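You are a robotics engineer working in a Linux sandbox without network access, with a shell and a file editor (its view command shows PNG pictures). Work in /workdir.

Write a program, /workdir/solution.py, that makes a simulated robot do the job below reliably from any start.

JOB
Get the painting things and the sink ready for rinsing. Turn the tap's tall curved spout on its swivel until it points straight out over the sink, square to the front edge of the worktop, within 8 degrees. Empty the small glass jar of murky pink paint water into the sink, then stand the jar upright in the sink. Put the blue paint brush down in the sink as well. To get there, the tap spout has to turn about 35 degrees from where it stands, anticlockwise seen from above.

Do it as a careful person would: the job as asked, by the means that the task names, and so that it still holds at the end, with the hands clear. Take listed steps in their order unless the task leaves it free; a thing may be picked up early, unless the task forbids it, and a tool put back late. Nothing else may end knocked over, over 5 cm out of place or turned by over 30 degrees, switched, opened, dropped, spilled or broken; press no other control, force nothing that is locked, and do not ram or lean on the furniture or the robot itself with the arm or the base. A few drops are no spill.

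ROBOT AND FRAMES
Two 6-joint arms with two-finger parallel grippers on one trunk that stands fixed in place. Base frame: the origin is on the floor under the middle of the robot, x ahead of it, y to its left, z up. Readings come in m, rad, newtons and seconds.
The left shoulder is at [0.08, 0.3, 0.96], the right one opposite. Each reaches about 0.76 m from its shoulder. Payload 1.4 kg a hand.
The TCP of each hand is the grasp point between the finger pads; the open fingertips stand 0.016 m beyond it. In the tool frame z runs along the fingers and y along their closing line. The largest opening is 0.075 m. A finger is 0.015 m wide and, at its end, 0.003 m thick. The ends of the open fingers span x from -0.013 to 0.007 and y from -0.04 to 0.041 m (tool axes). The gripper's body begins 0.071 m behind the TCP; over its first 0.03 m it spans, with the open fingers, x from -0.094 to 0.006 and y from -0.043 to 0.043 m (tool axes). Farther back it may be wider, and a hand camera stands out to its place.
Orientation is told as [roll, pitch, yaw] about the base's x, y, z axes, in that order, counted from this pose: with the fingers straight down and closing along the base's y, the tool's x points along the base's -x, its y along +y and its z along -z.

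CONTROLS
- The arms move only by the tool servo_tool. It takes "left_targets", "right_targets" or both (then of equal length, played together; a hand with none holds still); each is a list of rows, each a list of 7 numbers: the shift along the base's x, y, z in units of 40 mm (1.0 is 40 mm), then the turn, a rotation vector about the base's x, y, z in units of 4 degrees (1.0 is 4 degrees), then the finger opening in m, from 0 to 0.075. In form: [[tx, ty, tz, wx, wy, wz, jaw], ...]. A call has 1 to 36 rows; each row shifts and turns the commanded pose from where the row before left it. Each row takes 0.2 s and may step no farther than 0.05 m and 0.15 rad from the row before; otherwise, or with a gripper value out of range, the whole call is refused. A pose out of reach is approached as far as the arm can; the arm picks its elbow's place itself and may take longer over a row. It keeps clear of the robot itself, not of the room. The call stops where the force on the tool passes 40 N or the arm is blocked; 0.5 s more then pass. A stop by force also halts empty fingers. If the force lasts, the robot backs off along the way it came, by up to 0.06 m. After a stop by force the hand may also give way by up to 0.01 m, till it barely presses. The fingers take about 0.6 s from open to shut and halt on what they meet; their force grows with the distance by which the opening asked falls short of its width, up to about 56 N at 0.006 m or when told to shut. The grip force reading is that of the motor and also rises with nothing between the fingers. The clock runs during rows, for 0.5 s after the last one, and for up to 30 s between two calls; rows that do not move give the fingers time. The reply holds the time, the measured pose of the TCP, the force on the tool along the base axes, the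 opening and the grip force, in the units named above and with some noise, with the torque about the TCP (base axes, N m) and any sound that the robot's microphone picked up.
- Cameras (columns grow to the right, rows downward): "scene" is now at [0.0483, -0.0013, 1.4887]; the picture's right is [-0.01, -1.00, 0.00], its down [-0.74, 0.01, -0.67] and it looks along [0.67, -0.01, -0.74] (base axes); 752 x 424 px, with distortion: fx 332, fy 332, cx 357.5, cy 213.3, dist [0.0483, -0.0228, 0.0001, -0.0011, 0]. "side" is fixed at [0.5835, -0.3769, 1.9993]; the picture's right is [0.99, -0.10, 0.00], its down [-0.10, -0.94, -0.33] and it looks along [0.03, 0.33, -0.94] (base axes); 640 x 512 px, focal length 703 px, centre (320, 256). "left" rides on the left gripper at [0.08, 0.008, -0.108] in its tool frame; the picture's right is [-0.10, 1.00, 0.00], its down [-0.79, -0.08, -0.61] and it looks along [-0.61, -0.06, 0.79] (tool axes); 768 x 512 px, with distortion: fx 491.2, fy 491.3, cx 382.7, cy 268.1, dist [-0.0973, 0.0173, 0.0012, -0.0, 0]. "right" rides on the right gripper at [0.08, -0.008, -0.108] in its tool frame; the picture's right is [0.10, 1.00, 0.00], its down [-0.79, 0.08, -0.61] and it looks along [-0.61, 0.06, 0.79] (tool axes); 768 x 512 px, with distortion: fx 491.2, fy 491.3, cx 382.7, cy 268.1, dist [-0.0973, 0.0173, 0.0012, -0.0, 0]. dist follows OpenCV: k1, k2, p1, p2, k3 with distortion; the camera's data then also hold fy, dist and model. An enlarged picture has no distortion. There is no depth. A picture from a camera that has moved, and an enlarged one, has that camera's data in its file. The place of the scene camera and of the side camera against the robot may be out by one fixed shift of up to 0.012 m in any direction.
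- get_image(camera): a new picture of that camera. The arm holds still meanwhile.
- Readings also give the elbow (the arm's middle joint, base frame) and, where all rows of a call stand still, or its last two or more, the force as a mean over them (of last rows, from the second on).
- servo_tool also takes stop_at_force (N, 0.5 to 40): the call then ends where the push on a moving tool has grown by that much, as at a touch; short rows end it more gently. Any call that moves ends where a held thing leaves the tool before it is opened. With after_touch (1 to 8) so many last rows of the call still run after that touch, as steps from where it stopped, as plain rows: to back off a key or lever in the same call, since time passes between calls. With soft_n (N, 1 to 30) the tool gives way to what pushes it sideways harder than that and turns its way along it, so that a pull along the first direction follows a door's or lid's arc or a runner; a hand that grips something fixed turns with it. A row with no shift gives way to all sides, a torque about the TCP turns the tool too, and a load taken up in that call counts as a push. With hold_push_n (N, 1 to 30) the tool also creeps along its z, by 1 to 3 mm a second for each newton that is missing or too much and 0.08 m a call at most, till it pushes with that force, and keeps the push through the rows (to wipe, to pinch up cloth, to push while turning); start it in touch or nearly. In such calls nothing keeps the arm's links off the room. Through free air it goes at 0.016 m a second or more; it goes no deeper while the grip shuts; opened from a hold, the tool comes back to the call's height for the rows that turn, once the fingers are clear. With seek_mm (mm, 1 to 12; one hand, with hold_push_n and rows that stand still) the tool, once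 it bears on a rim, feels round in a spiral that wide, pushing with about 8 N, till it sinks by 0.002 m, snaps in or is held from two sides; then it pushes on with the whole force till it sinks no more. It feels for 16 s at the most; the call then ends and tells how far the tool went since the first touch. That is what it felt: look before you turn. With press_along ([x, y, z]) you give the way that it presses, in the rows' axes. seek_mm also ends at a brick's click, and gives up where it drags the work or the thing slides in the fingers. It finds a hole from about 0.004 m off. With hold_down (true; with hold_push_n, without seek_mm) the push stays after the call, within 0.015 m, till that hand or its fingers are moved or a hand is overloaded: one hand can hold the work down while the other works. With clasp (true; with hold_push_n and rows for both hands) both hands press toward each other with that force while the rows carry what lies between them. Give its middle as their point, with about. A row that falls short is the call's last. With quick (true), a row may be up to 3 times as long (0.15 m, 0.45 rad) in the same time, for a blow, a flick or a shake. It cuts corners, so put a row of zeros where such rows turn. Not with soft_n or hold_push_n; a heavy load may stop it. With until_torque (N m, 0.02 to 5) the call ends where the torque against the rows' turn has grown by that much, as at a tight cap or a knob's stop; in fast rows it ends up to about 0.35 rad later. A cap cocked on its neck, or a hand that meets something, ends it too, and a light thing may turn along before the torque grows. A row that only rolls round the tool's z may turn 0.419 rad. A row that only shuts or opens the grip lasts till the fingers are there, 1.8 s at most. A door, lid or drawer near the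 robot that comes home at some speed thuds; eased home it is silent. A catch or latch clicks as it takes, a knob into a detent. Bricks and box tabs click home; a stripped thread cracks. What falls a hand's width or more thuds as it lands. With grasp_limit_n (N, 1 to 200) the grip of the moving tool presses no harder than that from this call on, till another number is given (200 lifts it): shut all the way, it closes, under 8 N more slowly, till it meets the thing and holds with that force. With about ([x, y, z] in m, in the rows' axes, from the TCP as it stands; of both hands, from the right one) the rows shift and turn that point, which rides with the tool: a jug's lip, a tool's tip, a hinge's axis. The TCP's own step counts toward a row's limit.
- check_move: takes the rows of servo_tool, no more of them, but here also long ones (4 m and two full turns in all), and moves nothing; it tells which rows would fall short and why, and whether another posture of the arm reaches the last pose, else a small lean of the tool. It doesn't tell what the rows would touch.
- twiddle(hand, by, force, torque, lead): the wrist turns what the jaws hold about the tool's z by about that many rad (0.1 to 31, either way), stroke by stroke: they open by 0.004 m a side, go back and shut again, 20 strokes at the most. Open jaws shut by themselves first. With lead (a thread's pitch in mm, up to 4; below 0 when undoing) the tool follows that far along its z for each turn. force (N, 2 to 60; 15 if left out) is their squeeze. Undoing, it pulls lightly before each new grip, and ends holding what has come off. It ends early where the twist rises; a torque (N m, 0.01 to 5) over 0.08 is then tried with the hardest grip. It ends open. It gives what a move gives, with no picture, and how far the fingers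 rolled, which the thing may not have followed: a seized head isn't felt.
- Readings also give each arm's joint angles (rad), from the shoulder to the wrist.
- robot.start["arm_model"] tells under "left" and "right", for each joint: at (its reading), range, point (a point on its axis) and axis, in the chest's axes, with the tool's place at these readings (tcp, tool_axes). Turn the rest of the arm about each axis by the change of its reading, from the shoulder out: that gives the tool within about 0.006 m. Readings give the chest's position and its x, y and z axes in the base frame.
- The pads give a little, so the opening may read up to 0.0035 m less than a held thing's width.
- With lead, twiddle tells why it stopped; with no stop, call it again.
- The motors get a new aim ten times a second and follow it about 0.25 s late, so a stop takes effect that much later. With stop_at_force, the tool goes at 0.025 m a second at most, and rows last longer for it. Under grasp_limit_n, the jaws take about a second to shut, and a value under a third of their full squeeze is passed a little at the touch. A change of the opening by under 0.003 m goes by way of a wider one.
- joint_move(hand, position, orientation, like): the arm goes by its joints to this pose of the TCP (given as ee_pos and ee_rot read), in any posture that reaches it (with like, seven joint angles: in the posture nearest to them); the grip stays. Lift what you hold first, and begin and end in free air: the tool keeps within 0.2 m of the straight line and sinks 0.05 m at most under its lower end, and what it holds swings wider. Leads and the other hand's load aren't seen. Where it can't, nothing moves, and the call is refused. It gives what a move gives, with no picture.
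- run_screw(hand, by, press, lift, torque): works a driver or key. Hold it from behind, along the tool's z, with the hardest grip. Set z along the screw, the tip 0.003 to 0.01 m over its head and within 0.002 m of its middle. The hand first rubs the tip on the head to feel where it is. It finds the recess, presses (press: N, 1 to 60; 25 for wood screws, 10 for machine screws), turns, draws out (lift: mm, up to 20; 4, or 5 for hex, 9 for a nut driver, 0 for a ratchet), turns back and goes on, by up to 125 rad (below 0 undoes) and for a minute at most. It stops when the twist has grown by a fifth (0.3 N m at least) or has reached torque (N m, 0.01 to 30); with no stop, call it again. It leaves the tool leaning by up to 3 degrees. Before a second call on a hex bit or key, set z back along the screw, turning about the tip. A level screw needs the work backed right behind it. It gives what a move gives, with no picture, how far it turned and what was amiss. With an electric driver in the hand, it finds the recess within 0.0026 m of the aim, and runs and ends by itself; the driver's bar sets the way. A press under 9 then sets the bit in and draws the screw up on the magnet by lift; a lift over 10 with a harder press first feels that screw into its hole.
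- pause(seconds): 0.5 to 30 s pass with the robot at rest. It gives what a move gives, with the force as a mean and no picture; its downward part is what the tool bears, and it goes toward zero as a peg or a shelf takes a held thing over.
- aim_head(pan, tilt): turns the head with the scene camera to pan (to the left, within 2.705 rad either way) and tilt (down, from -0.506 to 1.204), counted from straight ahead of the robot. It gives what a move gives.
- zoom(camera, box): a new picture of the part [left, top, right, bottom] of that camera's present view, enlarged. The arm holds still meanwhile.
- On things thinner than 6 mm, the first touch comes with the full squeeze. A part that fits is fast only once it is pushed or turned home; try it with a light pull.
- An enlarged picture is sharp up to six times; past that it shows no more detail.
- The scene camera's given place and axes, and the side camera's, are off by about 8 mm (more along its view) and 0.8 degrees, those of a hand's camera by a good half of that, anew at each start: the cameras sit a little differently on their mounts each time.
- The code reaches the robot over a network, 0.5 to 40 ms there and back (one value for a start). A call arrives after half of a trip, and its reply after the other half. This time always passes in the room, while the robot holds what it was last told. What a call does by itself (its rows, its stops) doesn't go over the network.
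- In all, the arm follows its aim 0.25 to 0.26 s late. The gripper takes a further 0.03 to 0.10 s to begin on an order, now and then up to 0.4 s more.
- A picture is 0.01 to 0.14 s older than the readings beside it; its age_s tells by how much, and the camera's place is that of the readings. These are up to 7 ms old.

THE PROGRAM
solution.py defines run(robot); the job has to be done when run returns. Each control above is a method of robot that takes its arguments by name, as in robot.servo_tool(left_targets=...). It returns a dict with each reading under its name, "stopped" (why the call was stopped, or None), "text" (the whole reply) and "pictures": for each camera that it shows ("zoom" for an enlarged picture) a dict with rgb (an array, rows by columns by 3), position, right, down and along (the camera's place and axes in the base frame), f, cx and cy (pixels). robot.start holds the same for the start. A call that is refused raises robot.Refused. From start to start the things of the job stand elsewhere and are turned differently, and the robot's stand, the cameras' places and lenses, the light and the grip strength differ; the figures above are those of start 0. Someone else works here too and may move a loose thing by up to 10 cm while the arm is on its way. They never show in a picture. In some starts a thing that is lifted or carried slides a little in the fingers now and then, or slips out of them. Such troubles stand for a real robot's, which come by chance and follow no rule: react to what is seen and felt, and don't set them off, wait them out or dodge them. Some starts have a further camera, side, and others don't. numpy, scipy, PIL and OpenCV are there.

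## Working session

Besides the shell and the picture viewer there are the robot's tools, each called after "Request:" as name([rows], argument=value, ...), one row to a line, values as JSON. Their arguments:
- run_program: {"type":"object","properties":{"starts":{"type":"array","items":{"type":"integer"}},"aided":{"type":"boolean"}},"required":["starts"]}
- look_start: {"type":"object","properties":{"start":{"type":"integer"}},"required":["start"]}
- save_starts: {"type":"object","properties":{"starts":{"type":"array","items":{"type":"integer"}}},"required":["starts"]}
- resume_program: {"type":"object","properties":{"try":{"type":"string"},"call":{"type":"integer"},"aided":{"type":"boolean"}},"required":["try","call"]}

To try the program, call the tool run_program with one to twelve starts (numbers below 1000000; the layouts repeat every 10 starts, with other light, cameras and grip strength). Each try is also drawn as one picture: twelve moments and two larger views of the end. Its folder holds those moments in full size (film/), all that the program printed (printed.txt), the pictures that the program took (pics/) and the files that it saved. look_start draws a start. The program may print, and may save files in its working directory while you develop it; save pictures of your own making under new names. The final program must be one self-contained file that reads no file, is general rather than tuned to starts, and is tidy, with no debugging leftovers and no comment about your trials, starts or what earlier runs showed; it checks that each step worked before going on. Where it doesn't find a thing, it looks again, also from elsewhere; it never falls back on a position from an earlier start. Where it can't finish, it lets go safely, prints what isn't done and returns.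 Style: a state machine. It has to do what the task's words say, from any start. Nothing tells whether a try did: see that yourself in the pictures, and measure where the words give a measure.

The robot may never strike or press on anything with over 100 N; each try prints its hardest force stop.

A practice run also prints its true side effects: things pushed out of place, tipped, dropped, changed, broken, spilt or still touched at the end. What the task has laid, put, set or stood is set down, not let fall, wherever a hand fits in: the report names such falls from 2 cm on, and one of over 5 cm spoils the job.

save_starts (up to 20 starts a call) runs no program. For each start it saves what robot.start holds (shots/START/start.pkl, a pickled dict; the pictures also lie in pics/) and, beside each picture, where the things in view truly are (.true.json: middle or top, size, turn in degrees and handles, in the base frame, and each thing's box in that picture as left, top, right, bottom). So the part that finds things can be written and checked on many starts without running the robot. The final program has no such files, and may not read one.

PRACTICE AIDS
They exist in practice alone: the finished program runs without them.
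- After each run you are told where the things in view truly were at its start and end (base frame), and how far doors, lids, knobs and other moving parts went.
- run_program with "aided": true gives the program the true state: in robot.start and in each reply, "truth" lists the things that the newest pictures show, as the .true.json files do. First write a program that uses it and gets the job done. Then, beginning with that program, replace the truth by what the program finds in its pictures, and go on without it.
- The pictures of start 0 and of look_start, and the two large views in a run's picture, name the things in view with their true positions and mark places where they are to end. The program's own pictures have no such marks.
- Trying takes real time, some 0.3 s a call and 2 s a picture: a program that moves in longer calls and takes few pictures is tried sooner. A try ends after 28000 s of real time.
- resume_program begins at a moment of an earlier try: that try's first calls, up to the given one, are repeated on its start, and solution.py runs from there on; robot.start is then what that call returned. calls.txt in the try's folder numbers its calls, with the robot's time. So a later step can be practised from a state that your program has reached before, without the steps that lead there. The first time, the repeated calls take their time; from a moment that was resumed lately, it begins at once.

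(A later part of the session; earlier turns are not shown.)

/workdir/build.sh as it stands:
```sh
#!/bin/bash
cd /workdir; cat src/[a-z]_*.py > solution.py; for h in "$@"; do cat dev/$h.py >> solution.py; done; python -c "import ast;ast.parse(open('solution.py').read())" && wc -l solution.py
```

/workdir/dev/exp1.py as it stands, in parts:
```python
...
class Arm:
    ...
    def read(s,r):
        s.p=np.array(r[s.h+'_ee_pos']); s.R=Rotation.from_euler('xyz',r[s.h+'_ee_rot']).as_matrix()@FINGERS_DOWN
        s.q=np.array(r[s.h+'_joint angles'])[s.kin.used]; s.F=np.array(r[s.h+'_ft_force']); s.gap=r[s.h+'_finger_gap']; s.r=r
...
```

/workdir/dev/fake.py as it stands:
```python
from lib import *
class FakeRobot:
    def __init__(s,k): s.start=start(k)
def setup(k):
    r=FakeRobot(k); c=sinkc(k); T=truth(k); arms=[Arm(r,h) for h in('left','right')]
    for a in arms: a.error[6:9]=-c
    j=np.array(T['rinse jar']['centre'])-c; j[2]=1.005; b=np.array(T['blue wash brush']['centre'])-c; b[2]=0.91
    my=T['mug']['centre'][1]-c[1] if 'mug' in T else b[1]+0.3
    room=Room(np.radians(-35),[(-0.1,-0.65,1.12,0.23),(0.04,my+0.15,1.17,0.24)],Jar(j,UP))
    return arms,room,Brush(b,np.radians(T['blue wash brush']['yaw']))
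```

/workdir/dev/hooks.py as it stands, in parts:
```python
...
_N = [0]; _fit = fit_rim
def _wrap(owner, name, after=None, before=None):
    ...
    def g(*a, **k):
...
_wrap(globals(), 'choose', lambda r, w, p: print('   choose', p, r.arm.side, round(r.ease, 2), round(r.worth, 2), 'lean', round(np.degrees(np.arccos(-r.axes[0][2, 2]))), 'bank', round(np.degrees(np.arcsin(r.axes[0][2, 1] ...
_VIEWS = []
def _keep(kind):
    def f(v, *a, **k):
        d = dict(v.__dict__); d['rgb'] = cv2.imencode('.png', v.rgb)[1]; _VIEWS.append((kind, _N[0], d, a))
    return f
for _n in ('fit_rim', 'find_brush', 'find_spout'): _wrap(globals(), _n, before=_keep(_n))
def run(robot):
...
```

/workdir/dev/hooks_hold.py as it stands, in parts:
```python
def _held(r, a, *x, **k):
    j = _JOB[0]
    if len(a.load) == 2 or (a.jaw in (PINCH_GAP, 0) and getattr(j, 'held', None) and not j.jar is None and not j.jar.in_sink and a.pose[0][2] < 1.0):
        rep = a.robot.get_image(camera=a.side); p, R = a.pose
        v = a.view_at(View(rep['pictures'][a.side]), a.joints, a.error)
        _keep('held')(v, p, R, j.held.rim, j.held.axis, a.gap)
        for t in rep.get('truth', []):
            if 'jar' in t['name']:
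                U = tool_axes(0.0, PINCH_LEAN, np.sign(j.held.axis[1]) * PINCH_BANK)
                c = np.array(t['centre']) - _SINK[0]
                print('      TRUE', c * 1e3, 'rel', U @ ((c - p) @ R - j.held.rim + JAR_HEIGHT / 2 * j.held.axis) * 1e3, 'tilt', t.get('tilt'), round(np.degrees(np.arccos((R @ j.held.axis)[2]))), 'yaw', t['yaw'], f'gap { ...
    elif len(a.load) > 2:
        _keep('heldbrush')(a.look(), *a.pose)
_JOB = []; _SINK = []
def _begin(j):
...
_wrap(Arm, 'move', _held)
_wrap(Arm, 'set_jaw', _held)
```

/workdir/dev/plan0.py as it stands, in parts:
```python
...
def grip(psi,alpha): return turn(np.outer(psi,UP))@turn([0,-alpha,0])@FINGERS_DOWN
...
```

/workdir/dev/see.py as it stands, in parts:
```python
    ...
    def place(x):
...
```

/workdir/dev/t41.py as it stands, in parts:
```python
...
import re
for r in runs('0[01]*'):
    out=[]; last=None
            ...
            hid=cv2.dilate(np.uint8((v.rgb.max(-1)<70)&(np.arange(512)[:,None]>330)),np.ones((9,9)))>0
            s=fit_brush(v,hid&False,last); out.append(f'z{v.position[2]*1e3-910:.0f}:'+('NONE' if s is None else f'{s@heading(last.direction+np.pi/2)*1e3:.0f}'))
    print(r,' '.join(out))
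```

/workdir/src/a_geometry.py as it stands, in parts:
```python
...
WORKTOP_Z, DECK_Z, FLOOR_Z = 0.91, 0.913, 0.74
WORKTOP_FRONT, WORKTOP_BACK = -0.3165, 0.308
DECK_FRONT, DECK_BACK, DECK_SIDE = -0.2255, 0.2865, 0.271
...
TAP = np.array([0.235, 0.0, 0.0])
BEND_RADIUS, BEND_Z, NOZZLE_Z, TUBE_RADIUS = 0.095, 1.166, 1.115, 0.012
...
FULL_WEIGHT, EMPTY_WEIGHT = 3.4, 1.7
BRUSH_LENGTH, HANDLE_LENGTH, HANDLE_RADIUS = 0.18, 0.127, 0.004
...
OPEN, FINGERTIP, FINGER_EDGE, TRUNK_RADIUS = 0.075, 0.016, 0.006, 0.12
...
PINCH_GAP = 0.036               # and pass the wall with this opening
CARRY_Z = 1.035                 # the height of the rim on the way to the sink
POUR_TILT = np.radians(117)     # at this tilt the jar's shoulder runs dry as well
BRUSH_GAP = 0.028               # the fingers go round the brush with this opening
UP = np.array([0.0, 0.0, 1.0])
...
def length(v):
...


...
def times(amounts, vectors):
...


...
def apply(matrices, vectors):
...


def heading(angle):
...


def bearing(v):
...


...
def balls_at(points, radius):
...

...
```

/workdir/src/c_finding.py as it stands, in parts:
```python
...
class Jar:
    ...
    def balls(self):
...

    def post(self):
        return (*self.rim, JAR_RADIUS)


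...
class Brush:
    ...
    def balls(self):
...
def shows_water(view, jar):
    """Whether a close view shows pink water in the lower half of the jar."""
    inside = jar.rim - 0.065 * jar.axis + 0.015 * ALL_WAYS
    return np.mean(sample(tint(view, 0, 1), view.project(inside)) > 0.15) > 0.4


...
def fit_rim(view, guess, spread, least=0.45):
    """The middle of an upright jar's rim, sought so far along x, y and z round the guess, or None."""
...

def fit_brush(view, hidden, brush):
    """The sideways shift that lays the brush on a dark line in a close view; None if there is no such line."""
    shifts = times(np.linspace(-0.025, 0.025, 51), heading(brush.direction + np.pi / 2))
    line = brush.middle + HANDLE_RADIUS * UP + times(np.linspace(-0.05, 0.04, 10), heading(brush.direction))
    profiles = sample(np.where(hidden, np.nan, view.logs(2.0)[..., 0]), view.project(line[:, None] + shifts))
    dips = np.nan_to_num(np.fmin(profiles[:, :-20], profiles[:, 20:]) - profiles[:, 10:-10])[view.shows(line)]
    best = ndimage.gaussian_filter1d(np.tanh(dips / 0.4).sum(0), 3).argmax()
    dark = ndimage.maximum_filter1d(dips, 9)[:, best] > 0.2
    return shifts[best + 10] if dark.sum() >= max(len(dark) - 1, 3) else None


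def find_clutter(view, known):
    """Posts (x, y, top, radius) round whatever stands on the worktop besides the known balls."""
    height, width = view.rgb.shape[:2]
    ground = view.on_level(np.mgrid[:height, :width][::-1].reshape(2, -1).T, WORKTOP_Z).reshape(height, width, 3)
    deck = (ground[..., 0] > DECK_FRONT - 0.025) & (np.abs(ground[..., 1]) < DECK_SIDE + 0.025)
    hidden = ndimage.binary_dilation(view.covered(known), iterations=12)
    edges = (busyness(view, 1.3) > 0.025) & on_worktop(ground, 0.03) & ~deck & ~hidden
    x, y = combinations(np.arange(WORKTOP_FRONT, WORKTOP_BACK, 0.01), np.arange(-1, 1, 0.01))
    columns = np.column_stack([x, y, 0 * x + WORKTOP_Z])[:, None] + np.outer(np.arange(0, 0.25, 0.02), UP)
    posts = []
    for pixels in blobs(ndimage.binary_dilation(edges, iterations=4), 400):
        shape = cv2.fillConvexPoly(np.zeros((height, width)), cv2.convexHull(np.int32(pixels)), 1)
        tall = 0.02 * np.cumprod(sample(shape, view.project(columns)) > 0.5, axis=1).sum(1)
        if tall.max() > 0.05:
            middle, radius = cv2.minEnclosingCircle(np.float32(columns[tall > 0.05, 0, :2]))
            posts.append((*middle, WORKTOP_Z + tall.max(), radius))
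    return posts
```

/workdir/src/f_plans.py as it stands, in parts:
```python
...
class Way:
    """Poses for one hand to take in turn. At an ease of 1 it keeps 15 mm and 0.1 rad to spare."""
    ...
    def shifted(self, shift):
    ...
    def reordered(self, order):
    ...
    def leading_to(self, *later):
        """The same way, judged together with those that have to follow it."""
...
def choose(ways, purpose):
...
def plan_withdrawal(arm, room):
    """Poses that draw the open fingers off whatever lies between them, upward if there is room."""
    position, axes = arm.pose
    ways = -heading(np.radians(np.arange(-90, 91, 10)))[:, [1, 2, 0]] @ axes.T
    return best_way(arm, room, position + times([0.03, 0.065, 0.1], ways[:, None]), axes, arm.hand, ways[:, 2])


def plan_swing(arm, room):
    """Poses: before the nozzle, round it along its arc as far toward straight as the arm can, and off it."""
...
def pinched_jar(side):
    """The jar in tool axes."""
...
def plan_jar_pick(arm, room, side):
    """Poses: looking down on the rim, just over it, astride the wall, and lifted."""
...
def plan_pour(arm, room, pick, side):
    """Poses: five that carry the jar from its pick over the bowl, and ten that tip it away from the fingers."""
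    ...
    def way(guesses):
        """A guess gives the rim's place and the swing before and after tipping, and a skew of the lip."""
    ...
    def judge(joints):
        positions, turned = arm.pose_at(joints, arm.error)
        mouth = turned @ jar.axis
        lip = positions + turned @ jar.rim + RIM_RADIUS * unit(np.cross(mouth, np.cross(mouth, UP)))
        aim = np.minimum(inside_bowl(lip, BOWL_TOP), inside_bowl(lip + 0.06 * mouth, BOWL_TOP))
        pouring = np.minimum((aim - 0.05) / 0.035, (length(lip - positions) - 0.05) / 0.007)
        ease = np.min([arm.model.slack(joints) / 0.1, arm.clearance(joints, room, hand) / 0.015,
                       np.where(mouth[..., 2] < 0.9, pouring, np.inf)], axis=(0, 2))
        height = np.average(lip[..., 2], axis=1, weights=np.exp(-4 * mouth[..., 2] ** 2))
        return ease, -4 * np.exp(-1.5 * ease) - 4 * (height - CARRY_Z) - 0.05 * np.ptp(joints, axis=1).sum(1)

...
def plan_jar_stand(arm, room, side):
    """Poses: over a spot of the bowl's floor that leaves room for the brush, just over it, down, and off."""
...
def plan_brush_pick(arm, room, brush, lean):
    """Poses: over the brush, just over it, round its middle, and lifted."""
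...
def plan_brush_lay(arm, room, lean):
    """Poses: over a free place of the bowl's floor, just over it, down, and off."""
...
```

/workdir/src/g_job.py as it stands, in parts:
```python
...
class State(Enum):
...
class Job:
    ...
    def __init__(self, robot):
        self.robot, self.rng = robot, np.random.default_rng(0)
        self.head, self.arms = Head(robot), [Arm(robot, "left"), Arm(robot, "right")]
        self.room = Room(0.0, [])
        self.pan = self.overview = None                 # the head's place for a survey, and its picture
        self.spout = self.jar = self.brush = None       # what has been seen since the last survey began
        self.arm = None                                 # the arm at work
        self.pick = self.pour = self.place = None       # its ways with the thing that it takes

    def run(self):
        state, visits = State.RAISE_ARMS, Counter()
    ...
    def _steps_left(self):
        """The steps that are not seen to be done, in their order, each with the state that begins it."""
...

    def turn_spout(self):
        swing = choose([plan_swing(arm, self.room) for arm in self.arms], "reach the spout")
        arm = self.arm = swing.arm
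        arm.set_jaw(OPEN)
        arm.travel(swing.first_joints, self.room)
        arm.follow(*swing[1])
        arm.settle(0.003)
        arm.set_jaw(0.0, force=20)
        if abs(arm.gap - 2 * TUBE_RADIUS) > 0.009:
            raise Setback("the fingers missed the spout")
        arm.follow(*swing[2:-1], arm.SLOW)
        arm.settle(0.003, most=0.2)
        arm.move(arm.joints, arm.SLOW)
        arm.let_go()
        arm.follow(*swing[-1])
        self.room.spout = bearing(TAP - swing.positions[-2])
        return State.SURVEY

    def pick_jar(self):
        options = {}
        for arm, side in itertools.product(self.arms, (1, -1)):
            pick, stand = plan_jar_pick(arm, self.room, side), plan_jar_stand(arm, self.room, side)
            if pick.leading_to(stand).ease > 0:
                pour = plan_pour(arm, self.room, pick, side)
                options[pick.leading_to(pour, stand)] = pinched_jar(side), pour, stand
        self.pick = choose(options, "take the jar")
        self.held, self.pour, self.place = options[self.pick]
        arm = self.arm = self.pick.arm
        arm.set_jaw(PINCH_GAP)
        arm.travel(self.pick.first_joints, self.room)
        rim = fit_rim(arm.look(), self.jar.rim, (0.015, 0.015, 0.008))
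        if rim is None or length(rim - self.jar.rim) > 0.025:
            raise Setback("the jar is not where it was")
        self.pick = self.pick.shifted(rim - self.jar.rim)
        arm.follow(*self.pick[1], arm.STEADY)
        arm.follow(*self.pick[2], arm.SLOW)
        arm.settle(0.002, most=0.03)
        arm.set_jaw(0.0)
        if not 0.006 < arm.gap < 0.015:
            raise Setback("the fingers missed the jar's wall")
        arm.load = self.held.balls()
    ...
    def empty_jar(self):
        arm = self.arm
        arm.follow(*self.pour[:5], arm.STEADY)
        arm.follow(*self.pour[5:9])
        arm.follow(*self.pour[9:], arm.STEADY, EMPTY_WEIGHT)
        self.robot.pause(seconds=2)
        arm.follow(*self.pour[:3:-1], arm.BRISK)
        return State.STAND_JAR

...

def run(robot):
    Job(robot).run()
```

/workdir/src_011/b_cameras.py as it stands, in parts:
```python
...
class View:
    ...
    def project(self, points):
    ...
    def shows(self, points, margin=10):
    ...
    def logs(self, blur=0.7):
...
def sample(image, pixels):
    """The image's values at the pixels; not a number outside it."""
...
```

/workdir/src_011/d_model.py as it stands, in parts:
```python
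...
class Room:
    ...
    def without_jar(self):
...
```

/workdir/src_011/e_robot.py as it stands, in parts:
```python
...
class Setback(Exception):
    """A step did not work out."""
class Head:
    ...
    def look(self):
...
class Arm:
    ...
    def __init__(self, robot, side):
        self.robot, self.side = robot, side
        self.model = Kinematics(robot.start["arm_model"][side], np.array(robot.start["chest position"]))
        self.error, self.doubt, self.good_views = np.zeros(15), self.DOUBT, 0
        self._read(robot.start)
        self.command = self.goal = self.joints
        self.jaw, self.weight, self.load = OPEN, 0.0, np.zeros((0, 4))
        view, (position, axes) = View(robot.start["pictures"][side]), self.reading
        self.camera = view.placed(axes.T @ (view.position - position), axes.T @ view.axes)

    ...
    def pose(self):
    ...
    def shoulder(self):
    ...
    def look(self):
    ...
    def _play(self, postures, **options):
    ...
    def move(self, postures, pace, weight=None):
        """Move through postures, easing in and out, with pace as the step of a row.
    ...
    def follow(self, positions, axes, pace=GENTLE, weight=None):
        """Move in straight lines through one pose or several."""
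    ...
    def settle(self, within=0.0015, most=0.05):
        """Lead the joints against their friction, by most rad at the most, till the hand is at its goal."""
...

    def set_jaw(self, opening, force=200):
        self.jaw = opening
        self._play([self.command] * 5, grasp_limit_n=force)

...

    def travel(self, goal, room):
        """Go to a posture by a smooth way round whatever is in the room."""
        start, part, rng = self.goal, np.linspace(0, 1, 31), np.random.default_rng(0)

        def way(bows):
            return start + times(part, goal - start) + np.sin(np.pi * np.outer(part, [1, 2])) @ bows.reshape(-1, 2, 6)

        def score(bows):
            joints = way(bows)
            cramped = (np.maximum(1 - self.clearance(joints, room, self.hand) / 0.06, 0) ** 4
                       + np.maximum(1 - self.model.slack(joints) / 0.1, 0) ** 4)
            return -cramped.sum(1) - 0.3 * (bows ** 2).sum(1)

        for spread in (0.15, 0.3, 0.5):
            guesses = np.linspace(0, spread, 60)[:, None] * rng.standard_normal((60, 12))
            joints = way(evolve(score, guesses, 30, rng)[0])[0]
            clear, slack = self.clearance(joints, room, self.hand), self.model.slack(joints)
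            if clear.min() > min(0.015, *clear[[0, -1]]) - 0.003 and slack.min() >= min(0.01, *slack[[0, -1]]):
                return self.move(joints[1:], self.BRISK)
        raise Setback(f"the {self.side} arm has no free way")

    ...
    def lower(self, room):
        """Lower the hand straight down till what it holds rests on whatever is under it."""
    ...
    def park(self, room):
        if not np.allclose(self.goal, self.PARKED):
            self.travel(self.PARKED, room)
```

```bash
cd /workdir; python - <<'EOF'
p='src/c_finding.py'; s=open(p).read()
a=s.index("def fit_brush("); b=s.index("def find_clutter(")
s=s[:a]+'''def fit_brush(view, brush):
    """The sideways shift that lays the brush on a dark line in a close view; None if there is no such line."""
    shifts = times(np.linspace(-0.025, 0.025, 51), heading(brush.direction + np.pi / 2))
    line = brush.middle + HANDLE_RADIUS * UP + times(np.linspace(-0.05, 0.05, 11), heading(brush.direction))
    profiles = sample(view.logs(2.0)[..., 0], view.project(line[view.shows(line), None] + shifts))
    dips = np.nan_to_num(np.array([profiles[:, :-20], profiles[:, 20:]]) - profiles[:, 10:-10])
    best = ndimage.gaussian_filter1d(np.tanh(np.maximum(dips.min(0), 0) / 0.4).sum(0), 3).argmax()
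    dark = ndimage.maximum_filter1d(dips.mean(0), 9)[:, best] > 0.25
    return shifts[best + 10] if dark.sum() >= max(len(dark) - 1, 3) else None


'''+s[b:]
s=s.replace("view.project(inside)) > 0.15) > 0.4","view.project(inside)) > 0.12) > 0.4")
open(p,'w').write(s)

p='src/e_robot.py'; s=open(p).read()
s=s.replace("self.jaw, self.weight, self.load = OPEN, 0.0, np.zeros((0, 4))","self.jaw = self.opening = OPEN\n        self.weight, self.load = 0.0, np.zeros((0, 4))")
a=s.index("    def set_jaw("); b=s.index("    def travel(")
s=s[:a]+'''    def grip(self, force=200):
        self.jaw = 0.0
        self._play([self.command] * 5, grasp_limit_n=force)

    def open(self, opening=None):
        """Open the fingers so wide, or else as wide as they were before they gripped."""
        self.weight, self.load = 0.0, np.zeros((0, 4))
        self.jaw = self.opening = opening or self.opening
        self._play([self.command] * 5)

'''+s[b:]
s=s.replace('''            self.travel(self.PARKED, room)
''','''            self.travel(self.PARKED, room)
            self.open(OPEN)
''')
open(p,'w').write(s)

p='src/f_plans.py'; s=open(p).read()
s=s.replace("times([0.03, 0.065, 0.1], ways[:, None])","times([0.05, 0.075, 0.1], ways[:, None])")
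s=s.replace("weights=np.exp(-4 * mouth[..., 2] ** 2))","weights=0.3 + np.exp(-4 * mouth[..., 2] ** 2))").replace("- 4 * (height - CARRY_Z)","- 8 * (height - CARRY_Z)")
open(p,'w').write(s)

p='src/g_job.py'; s=open(p).read()
a=s.index("    def turn_spout(self):"); b=s.index("def run(robot):")
s=s[:a]+'''    def turn_spout(self):
        swing = choose([plan_swing(arm, self.room) for arm in self.arms], "reach the spout")
        arm = self.arm = swing.arm
        arm.travel(swing.first_joints, self.room)
        arm.follow(*swing[1])
        arm.settle(0.003)
        arm.grip(force=20)
        if abs(arm.gap - 2 * TUBE_RADIUS) > 0.009:
            raise Setback("the fingers missed the spout")
        arm.follow(*swing[2:-1], arm.SLOW)
        arm.settle(0.003, most=0.2)
        arm.move(arm.joints, arm.SLOW)
        arm.open()
        arm.follow(*swing[-1])
        self.room.spout = bearing(TAP - swing.positions[-2])
        return State.SURVEY

    def pick_jar(self):
        options = {}
        for arm, side in itertools.product(self.arms, (1, -1)):
            pick, stand = plan_jar_pick(arm, self.room, side), plan_jar_stand(arm, self.room, side)
            if pick.leading_to(stand).ease > 0:
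                pour = plan_pour(arm, self.room, pick, side)
                options[pick.leading_to(pour, stand)] = pinched_jar(side), pour, stand
        self.pick = choose(options, "take the jar")
        self.pinched, self.pour, self.place = options[self.pick]
        arm = self.arm = self.pick.arm
        arm.open(PINCH_GAP)
        arm.travel(self.pick.first_joints, self.room)
        rim = fit_rim(arm.look(), self.jar.rim, (0.015, 0.015, 0.008))
        if rim is None or length(rim - self.jar.rim) > 0.025:
            raise Setback("the jar is not where it was")
        self.pick = self.pick.shifted(rim - self.jar.rim)
        arm.follow(*self.pick[1], arm.STEADY)
        arm.follow(*self.pick[2], arm.SLOW)
        arm.settle(0.002, most=0.03)
        arm.grip()
        if not LEAST_PINCH < arm.gap < 0.016 or (self.jar.full and not self._holds_water()):
            raise Setback("the fingers missed the jar's wall")
        arm.load = self.pinched.balls()
        arm.follow(*self.pick[3], arm.SLOW, FULL_WEIGHT if self.jar.full else EMPTY_WEIGHT)
        arm.settle(0.008)
        if arm.gap < LEAST_PINCH:
            raise Setback("the jar slides in the fingers")
        return State.EMPTY_JAR

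    def empty_jar(self):
        arm = self.arm
        arm.follow(*self.pour[:9])
        arm.follow(*self.pour[9:], arm.STEADY, EMPTY_WEIGHT)
        self.robot.pause(seconds=2.5)
        arm.follow(*self.pour[:3:-1], arm.BRISK)
        return State.EMPTY_JAR if self._holds_water() else State.STAND_JAR

    def stand_jar(self):
        self.room.jar = self.pinched.carried(*self.place[2])
        self._set_down(self.place, self.room.without_jar())
        return State.SURVEY

    def pick_brush(self):
        self.pick, self.place = plan_brush_move(self.arms, self.room, self.brush)
        arm = self.arm = self.pick.arm
        arm.open(BRUSH_GAP)
        arm.travel(self.pick.first_joints, self.room)
        arm.follow(*self.pick[1])
        self._aim_at_brush()
        arm.follow(*self.pick[2], arm.SLOW)
        arm.settle(most=0.025)
        self._aim_at_brush()
        arm.grip()
        if not 0.002 < arm.gap < 0.012:
            raise Setback("the fingers missed the brush")
        position, axes = arm.pose
        arm.load = balls_at((self.brush.balls()[::3, :3] - position) @ axes, 0.008)
        arm.follow(*self.pick[3], arm.SLOW)
        return State.LAY_BRUSH

    def lay_brush(self):
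        self._set_down(self.place, self.room, opening=0.018)
        return State.SURVEY

    def _holds_water(self):
        view = self.arm.look()
        return shows_water(view, self.pinched.carried(*self.arm.pose))

    def _aim_at_brush(self):
        shift = fit_brush(self.arm.look(), self.brush)
        if shift is None:
            raise Setback("the brush is not where it was")
        self.pick, self.brush.middle = self.pick.shifted(shift), self.brush.middle + shift

    def _set_down(self, way, room, opening=None):
        """Set down what the hand holds by a way of four poses: over a place, just over it, down, and off."""
        arm = self.arm
        arm.travel(way.first_joints, room)
        arm.follow(*way[1:3], arm.SLOW)
        arm.follow(*way[2], weight=0.0)
        arm.settle(0.007, most=0.02)
        if arm.pose[0][2] > way.positions[2, 2] + 0.03:
            raise Setback("the hand does not get down")
        arm.open(opening)
        arm.follow(*way[3], arm.SLOW)

    # When something goes wrong.

    def recover(self):
        """Put back what the hand still holds, open it and draw it back."""
        if self.arm and self.arm.holds:
            room = self.room.without_jar() if self.arm.weight else self.room
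            self._set_down(self.pick.reordered([3, 3, 2, 1]), room)
        self._free_hand()
        return State.SURVEY

    def give_up(self):
        print("Not seen to be done:", "; ".join(self._steps_left()))
        if self.arm and self.arm.holds:
            self.arm.lower(self.room.without_jar())
        self._free_hand()
        return State.DONE

    def _free_hand(self):
        if self.arm:
            self.arm.open()
            withdrawal = plan_withdrawal(self.arm, self.room)
            if withdrawal.ease > 0:
                self.arm.follow(*withdrawal[:])


'''+s[b:]
s=s.replace("""        self.pick = self.pour = self.place = None       # its ways with the thing that it takes
""","""        self.pick = self.pour = self.place = None       # its ways with the thing that it takes
        self.pinched = None                             # the jar in its tool axes
""")
open(p,'w').write(s)

p='src/c_finding.py'; s=open(p).read()
s=s.replace('''    def post(self):''','''    def carried(self, position, axes):
        """Where a jar that is given in tool axes is at this pose of the tool."""
        return Jar(position + apply(axes, self.rim), apply(axes, self.axis))

    def post(self):''')
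open(p,'w').write(s)
p='src/a_geometry.py'; s=open(p).read()
s=s.replace("CARRY_Z = 1.035 ","LEAST_PINCH = 0.007             # shut closer than this, they hold too little of the curved wall\nCARRY_Z = 1.035 ")
open(p,'w').write(s)
p='src/f_plans.py'; s=open(p).read()
s+='''def plan_brush_move(arms, room, brush):
    """A pick and a lay that take the brush to the sink or, if that is awkward, first to a place between the hands."""
    edge = [(WORKTOP_FRONT + DECK_FRONT) / 2, np.mean([arm.shoulder[1] for arm in arms]), WORKTOP_Z]
    grips = list(itertools.product(arms, np.radians([-12, 0, 12, 24, 34, 42])))
    picks = [plan_brush_pick(arm, room, brush, lean) for arm, lean in grips]
    relays = [plan_brush_pick(arm, room, Brush(np.array(edge), np.pi / 2), lean) for arm, lean in grips]
    lays = [plan_brush_lay(arm, room, lean) for arm, lean in grips]
    onward = max(map(Way.leading_to, relays, lays), key=lambda way: way.worth)
    options = {pick.leading_to(lay): lay for pick, lay in zip(picks, lays)}
    options.update({pick.leading_to(relay, replace(onward, worth=onward.worth - 0.5)): relay
                    for pick, relay in zip(picks, relays)})
    pick = choose(options, "take the brush")
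    return pick, options[pick]


'''
open(p,'w').write(s)

p='dev/hooks_hold.py'; s=open(p).read()
s=s.replace("j.held","j.pinched").replace("'held', None","'pinched', None").replace("_wrap(Arm, 'set_jaw', _held)","_wrap(Arm, 'grip', _held); _wrap(Arm, 'open', _held)")
s=s.replace(""", {k: v for k, v in t.items() if k not in ('centre', 'tilt', 'yaw', 'name', 'size', 'box', 'box_px')})""",")")
s=s.replace("""        _keep('heldbrush')(a.look(), *a.pose)
""","""        p, R = a.pose
        for t in a.robot.get_image(camera=a.side).get('truth', []):
            if 'brush' in t['name']:
                c = np.array(t['centre']) - _SINK[0]; print('      TRUB', c * 1e3, 'rel', (c - p) @ R * 1e3, t.get('tilt'), t.get('foot_top_z'), f'gap {a.gap*1e3:.1f}')
""")
open(p,'w').write(s)
p='dev/hooks.py'; s=open(p).read()
s=s.replace("('fit_rim', 'find_brush', 'find_spout')","('fit_rim', 'find_brush', 'find_spout', 'fit_brush', 'shows_water')")
s=s.replace("_VIEWS.append((kind, _N[0], d, a))","_VIEWS.append((kind, _N[0], d, [dict(x.__dict__) if isinstance(x, (Jar, Brush)) else x for x in a]))")
s=s.replace("_VIEWS = []","_wrap(globals(), 'fit_brush', lambda r, v, b: print(f'   #{_N[0]} fitb', None if r is None else r * 1e3))\n_wrap(globals(), 'shows_water', lambda r, v, b: print(f'   #{_N[0]} water', r))\n_VIEWS = []")
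open(p,'w').write(s)
EOF
cd dev; sed -i "s/fit_brush(v,hid&False,last); /fit_brush(v,last); out.append(''.join('.X'[fit_brush(v,Brush(last.middle+d*heading(last.direction+t),last.direction)) is not None] for d,t in [(x,0) for x in np.arange(-0.08,0.081,0.02)]+[(.01,1.57),(-.01,1.57),(.04,1.57),(-.04,1.57)])); /; s/runs('0\[01\]\*')/runs('011*')/" t41.py; OMP_NUM_THREADS=1 python t41.py 2>&1 | grep -v Warn
```

```text
011_start1 XXXXXXXX.XX.. z96:2 XXXXXXXX.XX.. z86:1
011_start21 XXXXXXXX.XX.. z88:1 XXXXXXX..XX.. z80:-1
011_start28 .XXXXXXXXXX.. z74:-3 XXXXXXXXXXX.. z62:-3
011_start32 
011_start33 XXXXXXXX.XX.. z63:1 XXXXXXXX.XX.. z53:2
011_start34 XXXXXXX..XX.. z85:4 XXXXXXX..XX.. z62:2
011_start35 ..XXXXXXXXX.. z102:0 ..XXXXXXXXX.. z79:1 XXXXXXXX.XX.X z108:-1 XXXXXXXX.XX.. z86:-1
011_start36 XXXXXXXX.XX.. z95:1 XXXXXXXX.XX.. z82:0
011_start37 ..XXXXXXXXX.. z76:-5 ..XXXXXXXXX.. z62:-5
011_start38 .XXXXXXXXXX.. z79:-4 XXXXXXXXXXX.. z64:-5
011_start39 .XXXXXXXXXX.. z106:-2 .XXXXXXXXXX.. z85:-2
011_start40 ..XXXXXXXXX.. z84:-4 ..XXXXXXXXX.. z71:-5
```

```bash
cd /workdir; python - <<'EOF'
p='src/g_job.py'; s=open(p).read()
s=s.replace('''            raise Setback("the jar slides in the fingers")
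''','''            raise Setback("the jar slides in the fingers")
        arm.follow(*self.pour[:5], arm.STEADY)
''').replace("arm.follow(*self.pour[:9])","arm.follow(*self.pour[5:9])")
open(p,'w').write(s)
EOF
bash build.sh hooks hooks_hold; cd dev; OMP_NUM_THREADS=1 python t40.py | sed 's/  */ /g' | grep -A1 '^[0-9]' | grep -v '^--' | paste - - | cut -c1-170
```

```text
1459 solution.py
0 t6	 -0.75 r s1 ease 3.7 1.6 3.7 lip [ 23 77 1053][ 20 88 1052] to [-147. -147.] i10 q [28 79 10 34][ 65 -62 31 107] stand [ -66 -140] brush r 2.1 -1.1 2.6
1 t6	 -0.60 r s1 ease 3.6 1.4 3.4 lip [ 31 106 1023][ 79 98 1007] to [-164. -169.] i9 q [47 92 37 79][ 66 -65 46 108] stand [ 28 -140] brush r 2.7 -0.3 3.5
2 t5	 -0.80 r s1 ease 3.7 1.5 2.6 lip [ 28 -79 1046][ 46 -117 1033] to [-157. -170.] i10 q [39 73 -1 22][ 60 -58 46 110] stand [ -18 -140] brush r 1.8 -0.7 1.9
3 t6	 -0.66 r s1 ease 3.7 1.5 3.7 lip [ 25 100 1048][ 76 39 1012] to [-162. -175.] i9 q [33 80 18 44][ 47 -54 47 109] stand [ -66 -140] brush r 1.3 -1.9 3.0
4 t5	 -1.11 l s1 ease 3.7 1.4 2.1 lip [ 56 110 1034][ 71 110 1022] to [-172. -171.] i10 q [ 25 78 -4 -27][ 42 -53 -22 -110] stand [-90 0] brush l 1.2 -1.7 1.6
5 t6	 -0.87 r s1 ease 3.7 1.4 2.6 lip [ -7 64 1045][ -37 111 1050] to [-135. -132.] i10 q [28 77 0 23][ 68 -62 27 109] stand [ -18 -140] brush l 0.5 -2.8 1.9
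6 t6	 -0.59 r s-1 ease 3.6 1.4 2.7 lip [ 41 119 1023][ 74 91 966] to [-168. -160.] i9 q [ 46 76 -22 -49][ 59 -66 -57 -110] stand [ 52 -116] brush r 2.6 -0.3 3.5
7 t5	 -1.09 r s-1 ease 3.7 1.5 2.1 lip [ 43 -101 1042][ 60 -87 1027] to [175. 178.] i10 q [ 34 75 1 -22][ 43 -54 -27 -107] stand [-90 -23] brush l 1.5 -1.4 1.6
8 t5	 -0.86 r s1 ease 3.6 1.4 2.6 lip [ 4 19 1043][ -12 53 1050] to [-138. -138.] i10 q [32 75 -2 20][ 70 -63 27 110] stand [ -18 -140] brush r 1.4 -0.9 1.9
9 t6	 -0.62 r s-1 ease 3.5 1.3 2.7 lip [ 67 113 1011][ 73 108 973] to [-176. -163.] i10 q [ 49 69 7 -15][ 61 -65 -53 -110] stand [ 52 -116] brush r 3.4 -0.2 3.5
```

Request:
run_program(starts=[41,42,43,44,45,46,47,48,49,50,51,54], aided=true)

```text
start 41: the program ran to its end; ended at 275 s after 123 calls; force stops 0; side effects: none; picture: runs/015_start41/film.png
truly, at the start (base frame, m): tap spout middle [0.798, -0.255, 1.182], turned to -35.0 degrees (shut 0.0, open 60.0); rinse jar middle [0.352, -0.273, 0.958], turned -169.0 degrees; sink bowl middle [0.629, -0.3, 0.752], turned -90.0 degrees; sink bowl inside top [0.627, -0.3, 0.74], turned -90.0 degrees; blue wash brush middle [0.451, -0.015, 0.914], turned -3.0 degrees; mug middle [0.55, 0.288, 0.957], turned -60.0 degrees; tap lever middle [0.862, -0.36, 0.982], turned to 0.0 degrees (shut 0.0, open 40.0); plug middle [0.856, -0.11, 0.926], turned -90.0 degrees; water jug middle [0.65, 0.438, 1.015], turned -90.0 degrees
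truly, at the end (base frame, m): tap spout middle [0.784, -0.298, 1.182], turned to -1.4 degrees (shut 0.0, open 60.0); rinse jar middle [0.655, -0.434, 0.788], turned 166.0 degrees; sink bowl middle [0.629, -0.3, 0.752], turned -90.0 degrees; sink bowl inside top [0.627, -0.3, 0.74], turned -90.0 degrees; blue wash brush middle [0.612, -0.216, 0.744], turned 73.0 degrees; mug middle [0.55, 0.288, 0.957], turned -60.0 degrees
truly, parts that move: tap spout turns from 0 (shut) to 60 (open) degrees: -35 at the start, -35.1 to -1.4 on the way, -1.4 at the end; tap lever turns from 0 (shut) to 40 (open) degrees: 0 at the start, 0 to 0 on the way, 0 at the end; left sink cupboard door turns from 0 (shut) to 94 (open) degrees: 0 at the start, 0 to 0 on the way, 0 at the end

start 42: the program ran to its end; ended at 304 s after 133 calls; force stops 0; side effects: none; picture: runs/015_start42/film.png
truly, at the start (base frame, m): tap spout middle [0.848, -0.055, 1.182], turned to -35.0 degrees (shut 0.0, open 60.0); rinse jar middle [0.409, -0.279, 0.958], turned -83.0 degrees; sink bowl middle [0.679, -0.1, 0.752], turned -90.0 degrees; sink bowl inside top [0.677, -0.1, 0.74], turned -90.0 degrees; blue wash brush middle [0.413, -0.124, 0.914], turned -79.0 degrees; mug middle [0.6, 0.261, 0.957], turned -60.0 degrees; water jug middle [0.7, 0.411, 1.015], turned -90.0 degrees
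truly, at the end (base frame, m): tap spout middle [0.834, -0.095, 1.182], turned to -3.8 degrees (shut 0.0, open 60.0); rinse jar middle [0.655, -0.234, 0.788], turned -116.0 degrees; sink bowl middle [0.679, -0.1, 0.752], turned -90.0 degrees; sink bowl inside top [0.677, -0.1, 0.74], turned -90.0 degrees; blue wash brush middle [0.642, -0.043, 0.744], turned -90.0 degrees
truly, parts that move: tap spout turns from 0 (shut) to 60 (open) degrees: -35 at the start, -35 to -3.8 on the way, -3.8 at the end; tap lever turns from 0 (shut) to 40 (open) degrees: 0 at the start, 0 to 0 on the way, 0 at the end; left sink cupboard door turns from 0 (shut) to 94 (open) degrees: 0 at the start, 0 to 0 on the way, 0 at the end

start 43: the program ran to its end; ended at 279 s after 125 calls; force stops 0; side effects: none; picture: runs/015_start43/film.png
truly, at the start (base frame, m): tap spout middle [0.848, -0.255, 1.182], turned to -35.0 degrees (shut 0.0, open 60.0); rinse jar middle [0.41, -0.103, 0.958], turned 41.0 degrees; sink bowl middle [0.679, -0.3, 0.752], turned -90.0 degrees; sink bowl inside top [0.677, -0.3, 0.74], turned -90.0 degrees; blue wash brush middle [0.551, 0.075, 0.914], turned 57.0 degrees; mug middle [0.6, 0.404, 0.957], turned -60.0 degrees; cupboard door middle [0.411, 0.428, 0.515], turned to 0.0 degrees (shut 0.0, open 94.0)
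truly, at the end (base frame, m): tap spout middle [0.834, -0.299, 1.182], turned to -0.6 degrees (shut 0.0, open 60.0); rinse jar middle [0.61, -0.436, 0.788], turned -20.0 degrees; sink bowl middle [0.679, -0.3, 0.752], turned -90.0 degrees; sink bowl inside top [0.677, -0.3, 0.74], turned -90.0 degrees; blue wash brush middle [0.717, -0.218, 0.744], turned 30.0 degrees
truly, parts that move: tap spout turns from 0 (shut) to 60 (open) degrees: -35 at the start, -35 to -0.6 on the way, -0.6 at the end; cupboard door turns from 0 (shut) to 94 (open) degrees: 0 at the start, 0 to 0 on the way, 0 at the end; tap lever turns from 0 (shut) to 40 (open) degrees: 0 at the start, 0 to 0 on the way, 0 at the end; right sink cupboard door turns from 0 (shut) to 94 (open) degrees: 0 at the start, 0 to 0 on the way, 0 at the end

start 44: the program ran to its end; ended at 292 s after 128 calls; force stops 0; side effects: none; picture: runs/015_start44/film.png
truly, at the start (base frame, m): tap spout middle [0.848, 0.045, 1.182], turned to -35.0 degrees (shut 0.0, open 60.0); rinse jar middle [0.401, 0.133, 0.958], turned 176.0 degrees; sink bowl middle [0.679, 0.0, 0.752], turned -90.0 degrees; sink bowl inside top [0.677, 0.0, 0.74], turned -90.0 degrees; blue wash brush middle [0.526, 0.372, 0.914], turned 18.0 degrees
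truly, at the end (base frame, m): tap spout middle [0.834, 0.001, 1.182], turned to -0.9 degrees (shut 0.0, open 60.0); rinse jar middle [0.584, 0.027, 0.788], turned 131.0 degrees; sink bowl middle [0.679, 0.0, 0.752], turned -90.0 degrees; sink bowl inside top [0.677, 0.0, 0.74], turned -90.0 degrees; blue wash brush middle [0.715, 0.115, 0.744], turned -29.0 degrees
truly, parts that move: tap spout turns from 0 (shut) to 60 (open) degrees: -35 at the start, -35 to -0.9 on the way, -0.9 at the end; tap lever turns from 0 (shut) to 40 (open) degrees: 0 at the start, 0 to 0 on the way, 0 at the end; left sink cupboard door turns from 0 (shut) to 94 (open) degrees: 0 at the start, 0 to 0 on the way, 0 at the end

start 45: the program ran to its end; ended at 377 s after 167 calls; force stops 0; side effects: none; picture: runs/015_start45/film.png
truly, at the start (base frame, m): tap spout middle [0.848, -0.055, 1.182], turned to -35.0 degrees (shut 0.0, open 60.0); rinse jar middle [0.406, -0.089, 0.958], turned 104.0 degrees; sink bowl middle [0.679, -0.1, 0.752], turned -90.0 degrees; sink bowl inside top [0.677, -0.1, 0.74], turned -90.0 degrees; blue wash brush middle [0.436, 0.225, 0.914], turned 179.0 degrees; mug middle [0.6, 0.519, 0.957], turned -60.0 degrees
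truly, at the end (base frame, m): tap spout middle [0.834, -0.097, 1.182], turned to -2.0 degrees (shut 0.0, open 60.0); rinse jar middle [0.662, -0.233, 0.788], turned 83.0 degrees; sink bowl middle [0.679, -0.1, 0.752], turned -90.0 degrees; sink bowl inside top [0.677, -0.1, 0.74], turned -90.0 degrees; blue wash brush middle [0.644, -0.016, 0.744], turned 90.0 degrees; mug middle [0.6, 0.519, 0.957], turned -60.0 degrees
truly, parts that move: tap spout turns from 0 (shut) to 60 (open) degrees: -35 at the start, -35 to -2 on the way, -2 at the end; tap lever turns from 0 (shut) to 40 (open) degrees: 0 at the start, 0 to 0 on the way, 0 at the end; left sink cupboard door turns from 0 (shut) to 94 (open) degrees: 0 at the start, 0 to 0 on the way, 0 at the end

start 46: the program ran to its end; ended at 282 s after 126 calls; force stops 0; side effects: none; picture: runs/015_start46/film.png
truly, at the start (base frame, m): tap spout middle [0.798, -0.205, 1.182], turned to -35.0 degrees (shut 0.0, open 60.0); rinse jar middle [0.35, -0.218, 0.958], turned 95.0 degrees; sink bowl middle [0.629, -0.25, 0.752], turned -90.0 degrees; sink bowl inside top [0.627, -0.25, 0.74], turned -90.0 degrees; blue wash brush middle [0.371, 0.052, 0.914], turned 108.0 degrees; mug middle [0.55, 0.369, 0.957], turned -60.0 degrees; tap lever middle [0.862, -0.31, 0.982], turned to 0.0 degrees (shut 0.0, open 40.0); plug middle [0.856, -0.06, 0.926], turned -90.0 degrees
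truly, at the end (base frame, m): tap spout middle [0.784, -0.253, 1.182], turned to 2.0 degrees (shut 0.0, open 60.0); rinse jar middle [0.67, -0.387, 0.788], turned 42.0 degrees; sink bowl middle [0.629, -0.25, 0.752], turned -90.0 degrees; sink bowl inside top [0.627, -0.25, 0.74], turned -90.0 degrees; blue wash brush middle [0.616, -0.164, 0.744], turned 73.0 degrees; mug middle [0.55, 0.369, 0.957], turned -60.0 degrees
truly, parts that move: tap spout turns from 0 (shut) to 60 (open) degrees: -35 at the start, -35 to 2 on the way, 2 at the end; tap lever turns from 0 (shut) to 40 (open) degrees: 0 at the start, 0 to 0 on the way, 0 at the end; left sink cupboard door turns from 0 (shut) to 94 (open) degrees: 0 at the start, 0 to 0 on the way, 0 at the end

start 47: the program ran to its end; ended at 318 s after 140 calls; force stops 0; side effects: none; picture: runs/015_start47/film.png
truly, at the start (base frame, m): tap spout middle [0.848, 0.045, 1.182], turned to -35.0 degrees (shut 0.0, open 60.0); rinse jar middle [0.404, -0.12, 0.958], turned 33.0 degrees; sink bowl middle [0.679, 0.0, 0.752], turned -90.0 degrees; sink bowl inside top [0.677, 0.0, 0.74], turned -90.0 degrees; blue wash brush middle [0.401, 0.04, 0.914], turned -74.0 degrees; mug middle [0.6, 0.41, 0.957], turned -60.0 degrees
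truly, at the end (base frame, m): tap spout middle [0.834, 0.002, 1.182], turned to -1.4 degrees (shut 0.0, open 60.0); rinse jar middle [0.588, -0.028, 0.788], turned 62.0 degrees; sink bowl middle [0.679, 0.0, 0.752], turned -90.0 degrees; sink bowl inside top [0.677, 0.0, 0.74], turned -90.0 degrees; blue wash brush middle [0.696, 0.108, 0.744], turned 30.0 degrees; mug middle [0.6, 0.41, 0.957], turned -60.0 degrees
truly, parts that move: tap spout turns from 0 (shut) to 60 (open) degrees: -35 at the start, -35 to -1.3 on the way, -1.4 at the end; tap lever turns from 0 (shut) to 40 (open) degrees: 0 at the start, 0 to 0 on the way, 0 at the end; bucket handle turns from 93 (shut) to -93 (open) degrees: 93 at the start, 93 to 93 on the way, 93 at the end; left sink cupboard door turns from 0 (shut) to 94 (open) degrees: 0 at the start, 0 to 0 on the way, 0 at the end

start 48: the program ran to its end; ended at 396 s after 179 calls; force stops 0; side effects: none; picture: runs/015_start48/film.png
truly, at the start (base frame, m): tap spout middle [0.848, -0.055, 1.182], turned to -35.0 degrees (shut 0.0, open 60.0); rinse jar middle [0.409, -0.195, 0.958], turned 16.0 degrees; sink bowl middle [0.679, -0.1, 0.752], turned -90.0 degrees; sink bowl inside top [0.677, -0.1, 0.74], turned -90.0 degrees; blue wash brush middle [0.43, 0.015, 0.914], turned -90.0 degrees; mug middle [0.6, 0.395, 0.957], turned -60.0 degrees
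truly, at the end (base frame, m): tap spout middle [0.834, -0.098, 1.182], turned to -1.7 degrees (shut 0.0, open 60.0); rinse jar middle [0.633, -0.236, 0.788], turned 48.0 degrees; sink bowl middle [0.679, -0.1, 0.752], turned -90.0 degrees; sink bowl inside top [0.677, -0.1, 0.74], turned -90.0 degrees; blue wash brush middle [0.591, -0.016, 0.744], turned -91.0 degrees; mug middle [0.6, 0.395, 0.957], turned -60.0 degrees
truly, parts that move: tap spout turns from 0 (shut) to 60 (open) degrees: -35 at the start, -35.8 to -1.7 on the way, -1.7 at the end; tap lever turns from 0 (shut) to 40 (open) degrees: 0 at the start, 0 to 0 on the way, 0 at the end; left sink cupboard door turns from 0 (shut) to 94 (open) degrees: 0 at the start, 0 to 0 on the way, 0 at the end

start 49: the program ran to its end; ended at 359 s after 152 calls; force stops 0; side effects: none; picture: runs/015_start49/film.png
truly, at the start (base frame, m): tap spout middle [0.798, -0.205, 1.182], turned to -35.0 degrees (shut 0.0, open 60.0); rinse jar middle [0.355, -0.263, 0.958], turned -91.0 degrees; sink bowl middle [0.629, -0.25, 0.752], turned -90.0 degrees; sink bowl inside top [0.627, -0.25, 0.74], turned -90.0 degrees; blue wash brush middle [0.38, -0.117, 0.914], turned -90.0 degrees; mug middle [0.55, 0.262, 0.957], turned -60.0 degrees; tap lever middle [0.862, -0.31, 0.982], turned to 0.0 degrees (shut 0.0, open 40.0); water jug middle [0.65, 0.413, 1.015], turned -90.0 degrees; plug middle [0.856, -0.06, 0.926], turned -90.0 degrees
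truly, at the end (base frame, m): tap spout middle [0.784, -0.248, 1.182], turned to -1.4 degrees (shut 0.0, open 60.0); rinse jar middle [0.355, -0.263, 0.958], turned -91.0 degrees; sink bowl middle [0.629, -0.25, 0.752], turned -90.0 degrees; sink bowl inside top [0.627, -0.25, 0.74], turned -90.0 degrees; blue wash brush middle [0.38, -0.117, 0.914], turned -90.0 degrees; mug middle [0.55, 0.262, 0.957], turned -60.0 degrees
truly, parts that move: tap spout turns from 0 (shut) to 60 (open) degrees: -35 at the start, -35.5 to -0.4 on the way, -1.4 at the end; tap lever turns from 0 (shut) to 40 (open) degrees: 0 at the start, 0 to 0 on the way, 0 at the end

start 50: the program ran to its end; ended at 288 s after 129 calls; force stops 0; side effects: none; picture: runs/015_start50/film.png
truly, at the start (base frame, m): tap spout middle [0.848, -0.155, 1.182], turned to -35.0 degrees (shut 0.0, open 60.0); rinse jar middle [0.409, -0.11, 0.958], turned 170.0 degrees; sink bowl middle [0.679, -0.2, 0.752], turned -90.0 degrees; sink bowl inside top [0.677, -0.2, 0.74], turned -90.0 degrees; blue wash brush middle [0.404, 0.121, 0.914], turned -69.0 degrees; mug middle [0.6, 0.391, 0.957], turned -60.0 degrees; cupboard door middle [0.411, 0.528, 0.515], turned to 0.0 degrees (shut 0.0, open 94.0)
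truly, at the end (base frame, m): tap spout middle [0.834, -0.196, 1.182], turned to -3.0 degrees (shut 0.0, open 60.0); rinse jar middle [0.678, -0.336, 0.788], turned 114.0 degrees; sink bowl middle [0.679, -0.2, 0.752], turned -90.0 degrees; sink bowl inside top [0.677, -0.2, 0.74], turned -90.0 degrees; blue wash brush middle [0.696, -0.119, 0.744], turned -120.0 degrees
truly, parts that move: tap spout turns from 0 (shut) to 60 (open) degrees: -35 at the start, -35 to -2.9 on the way, -3 at the end; cupboard door turns from 0 (shut) to 94 (open) degrees: 0 at the start, 0 to 0 on the way, 0 at the end; tap lever turns from 0 (shut) to 40 (open) degrees: 0 at the start, 0 to 0 on the way, 0 at the end; left sink cupboard door turns from 0 (shut) to 94 (open) degrees: 0 at the start, 0 to 0 on the way, 0 at the end

start 51: the program ran to its end; ended at 276 s after 127 calls; force stops 0; side effects: none; picture: runs/015_start51/film.png
truly, at the start (base frame, m): tap spout middle [0.798, -0.255, 1.182], turned to -35.0 degrees (shut 0.0, open 60.0); rinse jar middle [0.352, -0.273, 0.958], turned -169.0 degrees; sink bowl middle [0.629, -0.3, 0.752], turned -90.0 degrees; sink bowl inside top [0.627, -0.3, 0.74], turned -90.0 degrees; blue wash brush middle [0.451, -0.015, 0.914], turned -3.0 degrees; mug middle [0.55, 0.288, 0.957], turned -60.0 degrees; tap lever middle [0.862, -0.36, 0.982], turned to 0.0 degrees (shut 0.0, open 40.0); plug middle [0.856, -0.11, 0.926], turned -90.0 degrees; water jug middle [0.65, 0.438, 1.015], turned -90.0 degrees
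truly, at the end (base frame, m): tap spout middle [0.784, -0.299, 1.182], turned to -1.0 degrees (shut 0.0, open 60.0); rinse jar middle [0.647, -0.432, 0.788], turned 180.0 degrees; sink bowl middle [0.629, -0.3, 0.752], turned -90.0 degrees; sink bowl inside top [0.627, -0.3, 0.74], turned -90.0 degrees; blue wash brush middle [0.614, -0.217, 0.744], turned 73.0 degrees; mug middle [0.55, 0.288, 0.957], turned -60.0 degrees
truly, parts that move: tap spout turns from 0 (shut) to 60 (open) degrees: -35 at the start, -35.4 to -1 on the way, -1 at the end; tap lever turns from 0 (shut) to 40 (open) degrees: 0 at the start, 0 to 0 on the way, 0 at the end; left sink cupboard door turns from 0 (shut) to 94 (open) degrees: 0 at the start, 0 to 0 on the way, 0 at the end

start 54: the program ran to its end; ended at 280 s after 124 calls; force stops 0; side effects: none; picture: runs/015_start54/film.png
truly, at the start (base frame, m): tap spout middle [0.848, 0.045, 1.182], turned to -35.0 degrees (shut 0.0, open 60.0); rinse jar middle [0.401, 0.133, 0.958], turned 176.0 degrees; sink bowl middle [0.679, 0.0, 0.752], turned -90.0 degrees; sink bowl inside top [0.677, 0.0, 0.74], turned -90.0 degrees; blue wash brush middle [0.526, 0.372, 0.914], turned 18.0 degrees
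truly, at the end (base frame, m): tap spout middle [0.834, 0.003, 1.182], turned to -2.2 degrees (shut 0.0, open 60.0); rinse jar middle [0.584, 0.035, 0.788], turned 146.0 degrees; sink bowl middle [0.679, 0.0, 0.752], turned -90.0 degrees; sink bowl inside top [0.677, 0.0, 0.74], turned -90.0 degrees; blue wash brush middle [0.715, 0.114, 0.744], turned -30.0 degrees
truly, parts that move: tap spout turns from 0 (shut) to 60 (open) degrees: -35 at the start, -35 to -2.1 on the way, -2.2 at the end; tap lever turns from 0 (shut) to 40 (open) degrees: 0 at the start, 0 to 0 on the way, 0 at the end; left sink cupboard door turns from 0 (shut) to 94 (open) degrees: 0 at the start, 0 to 0 on the way, 0 at the end
```

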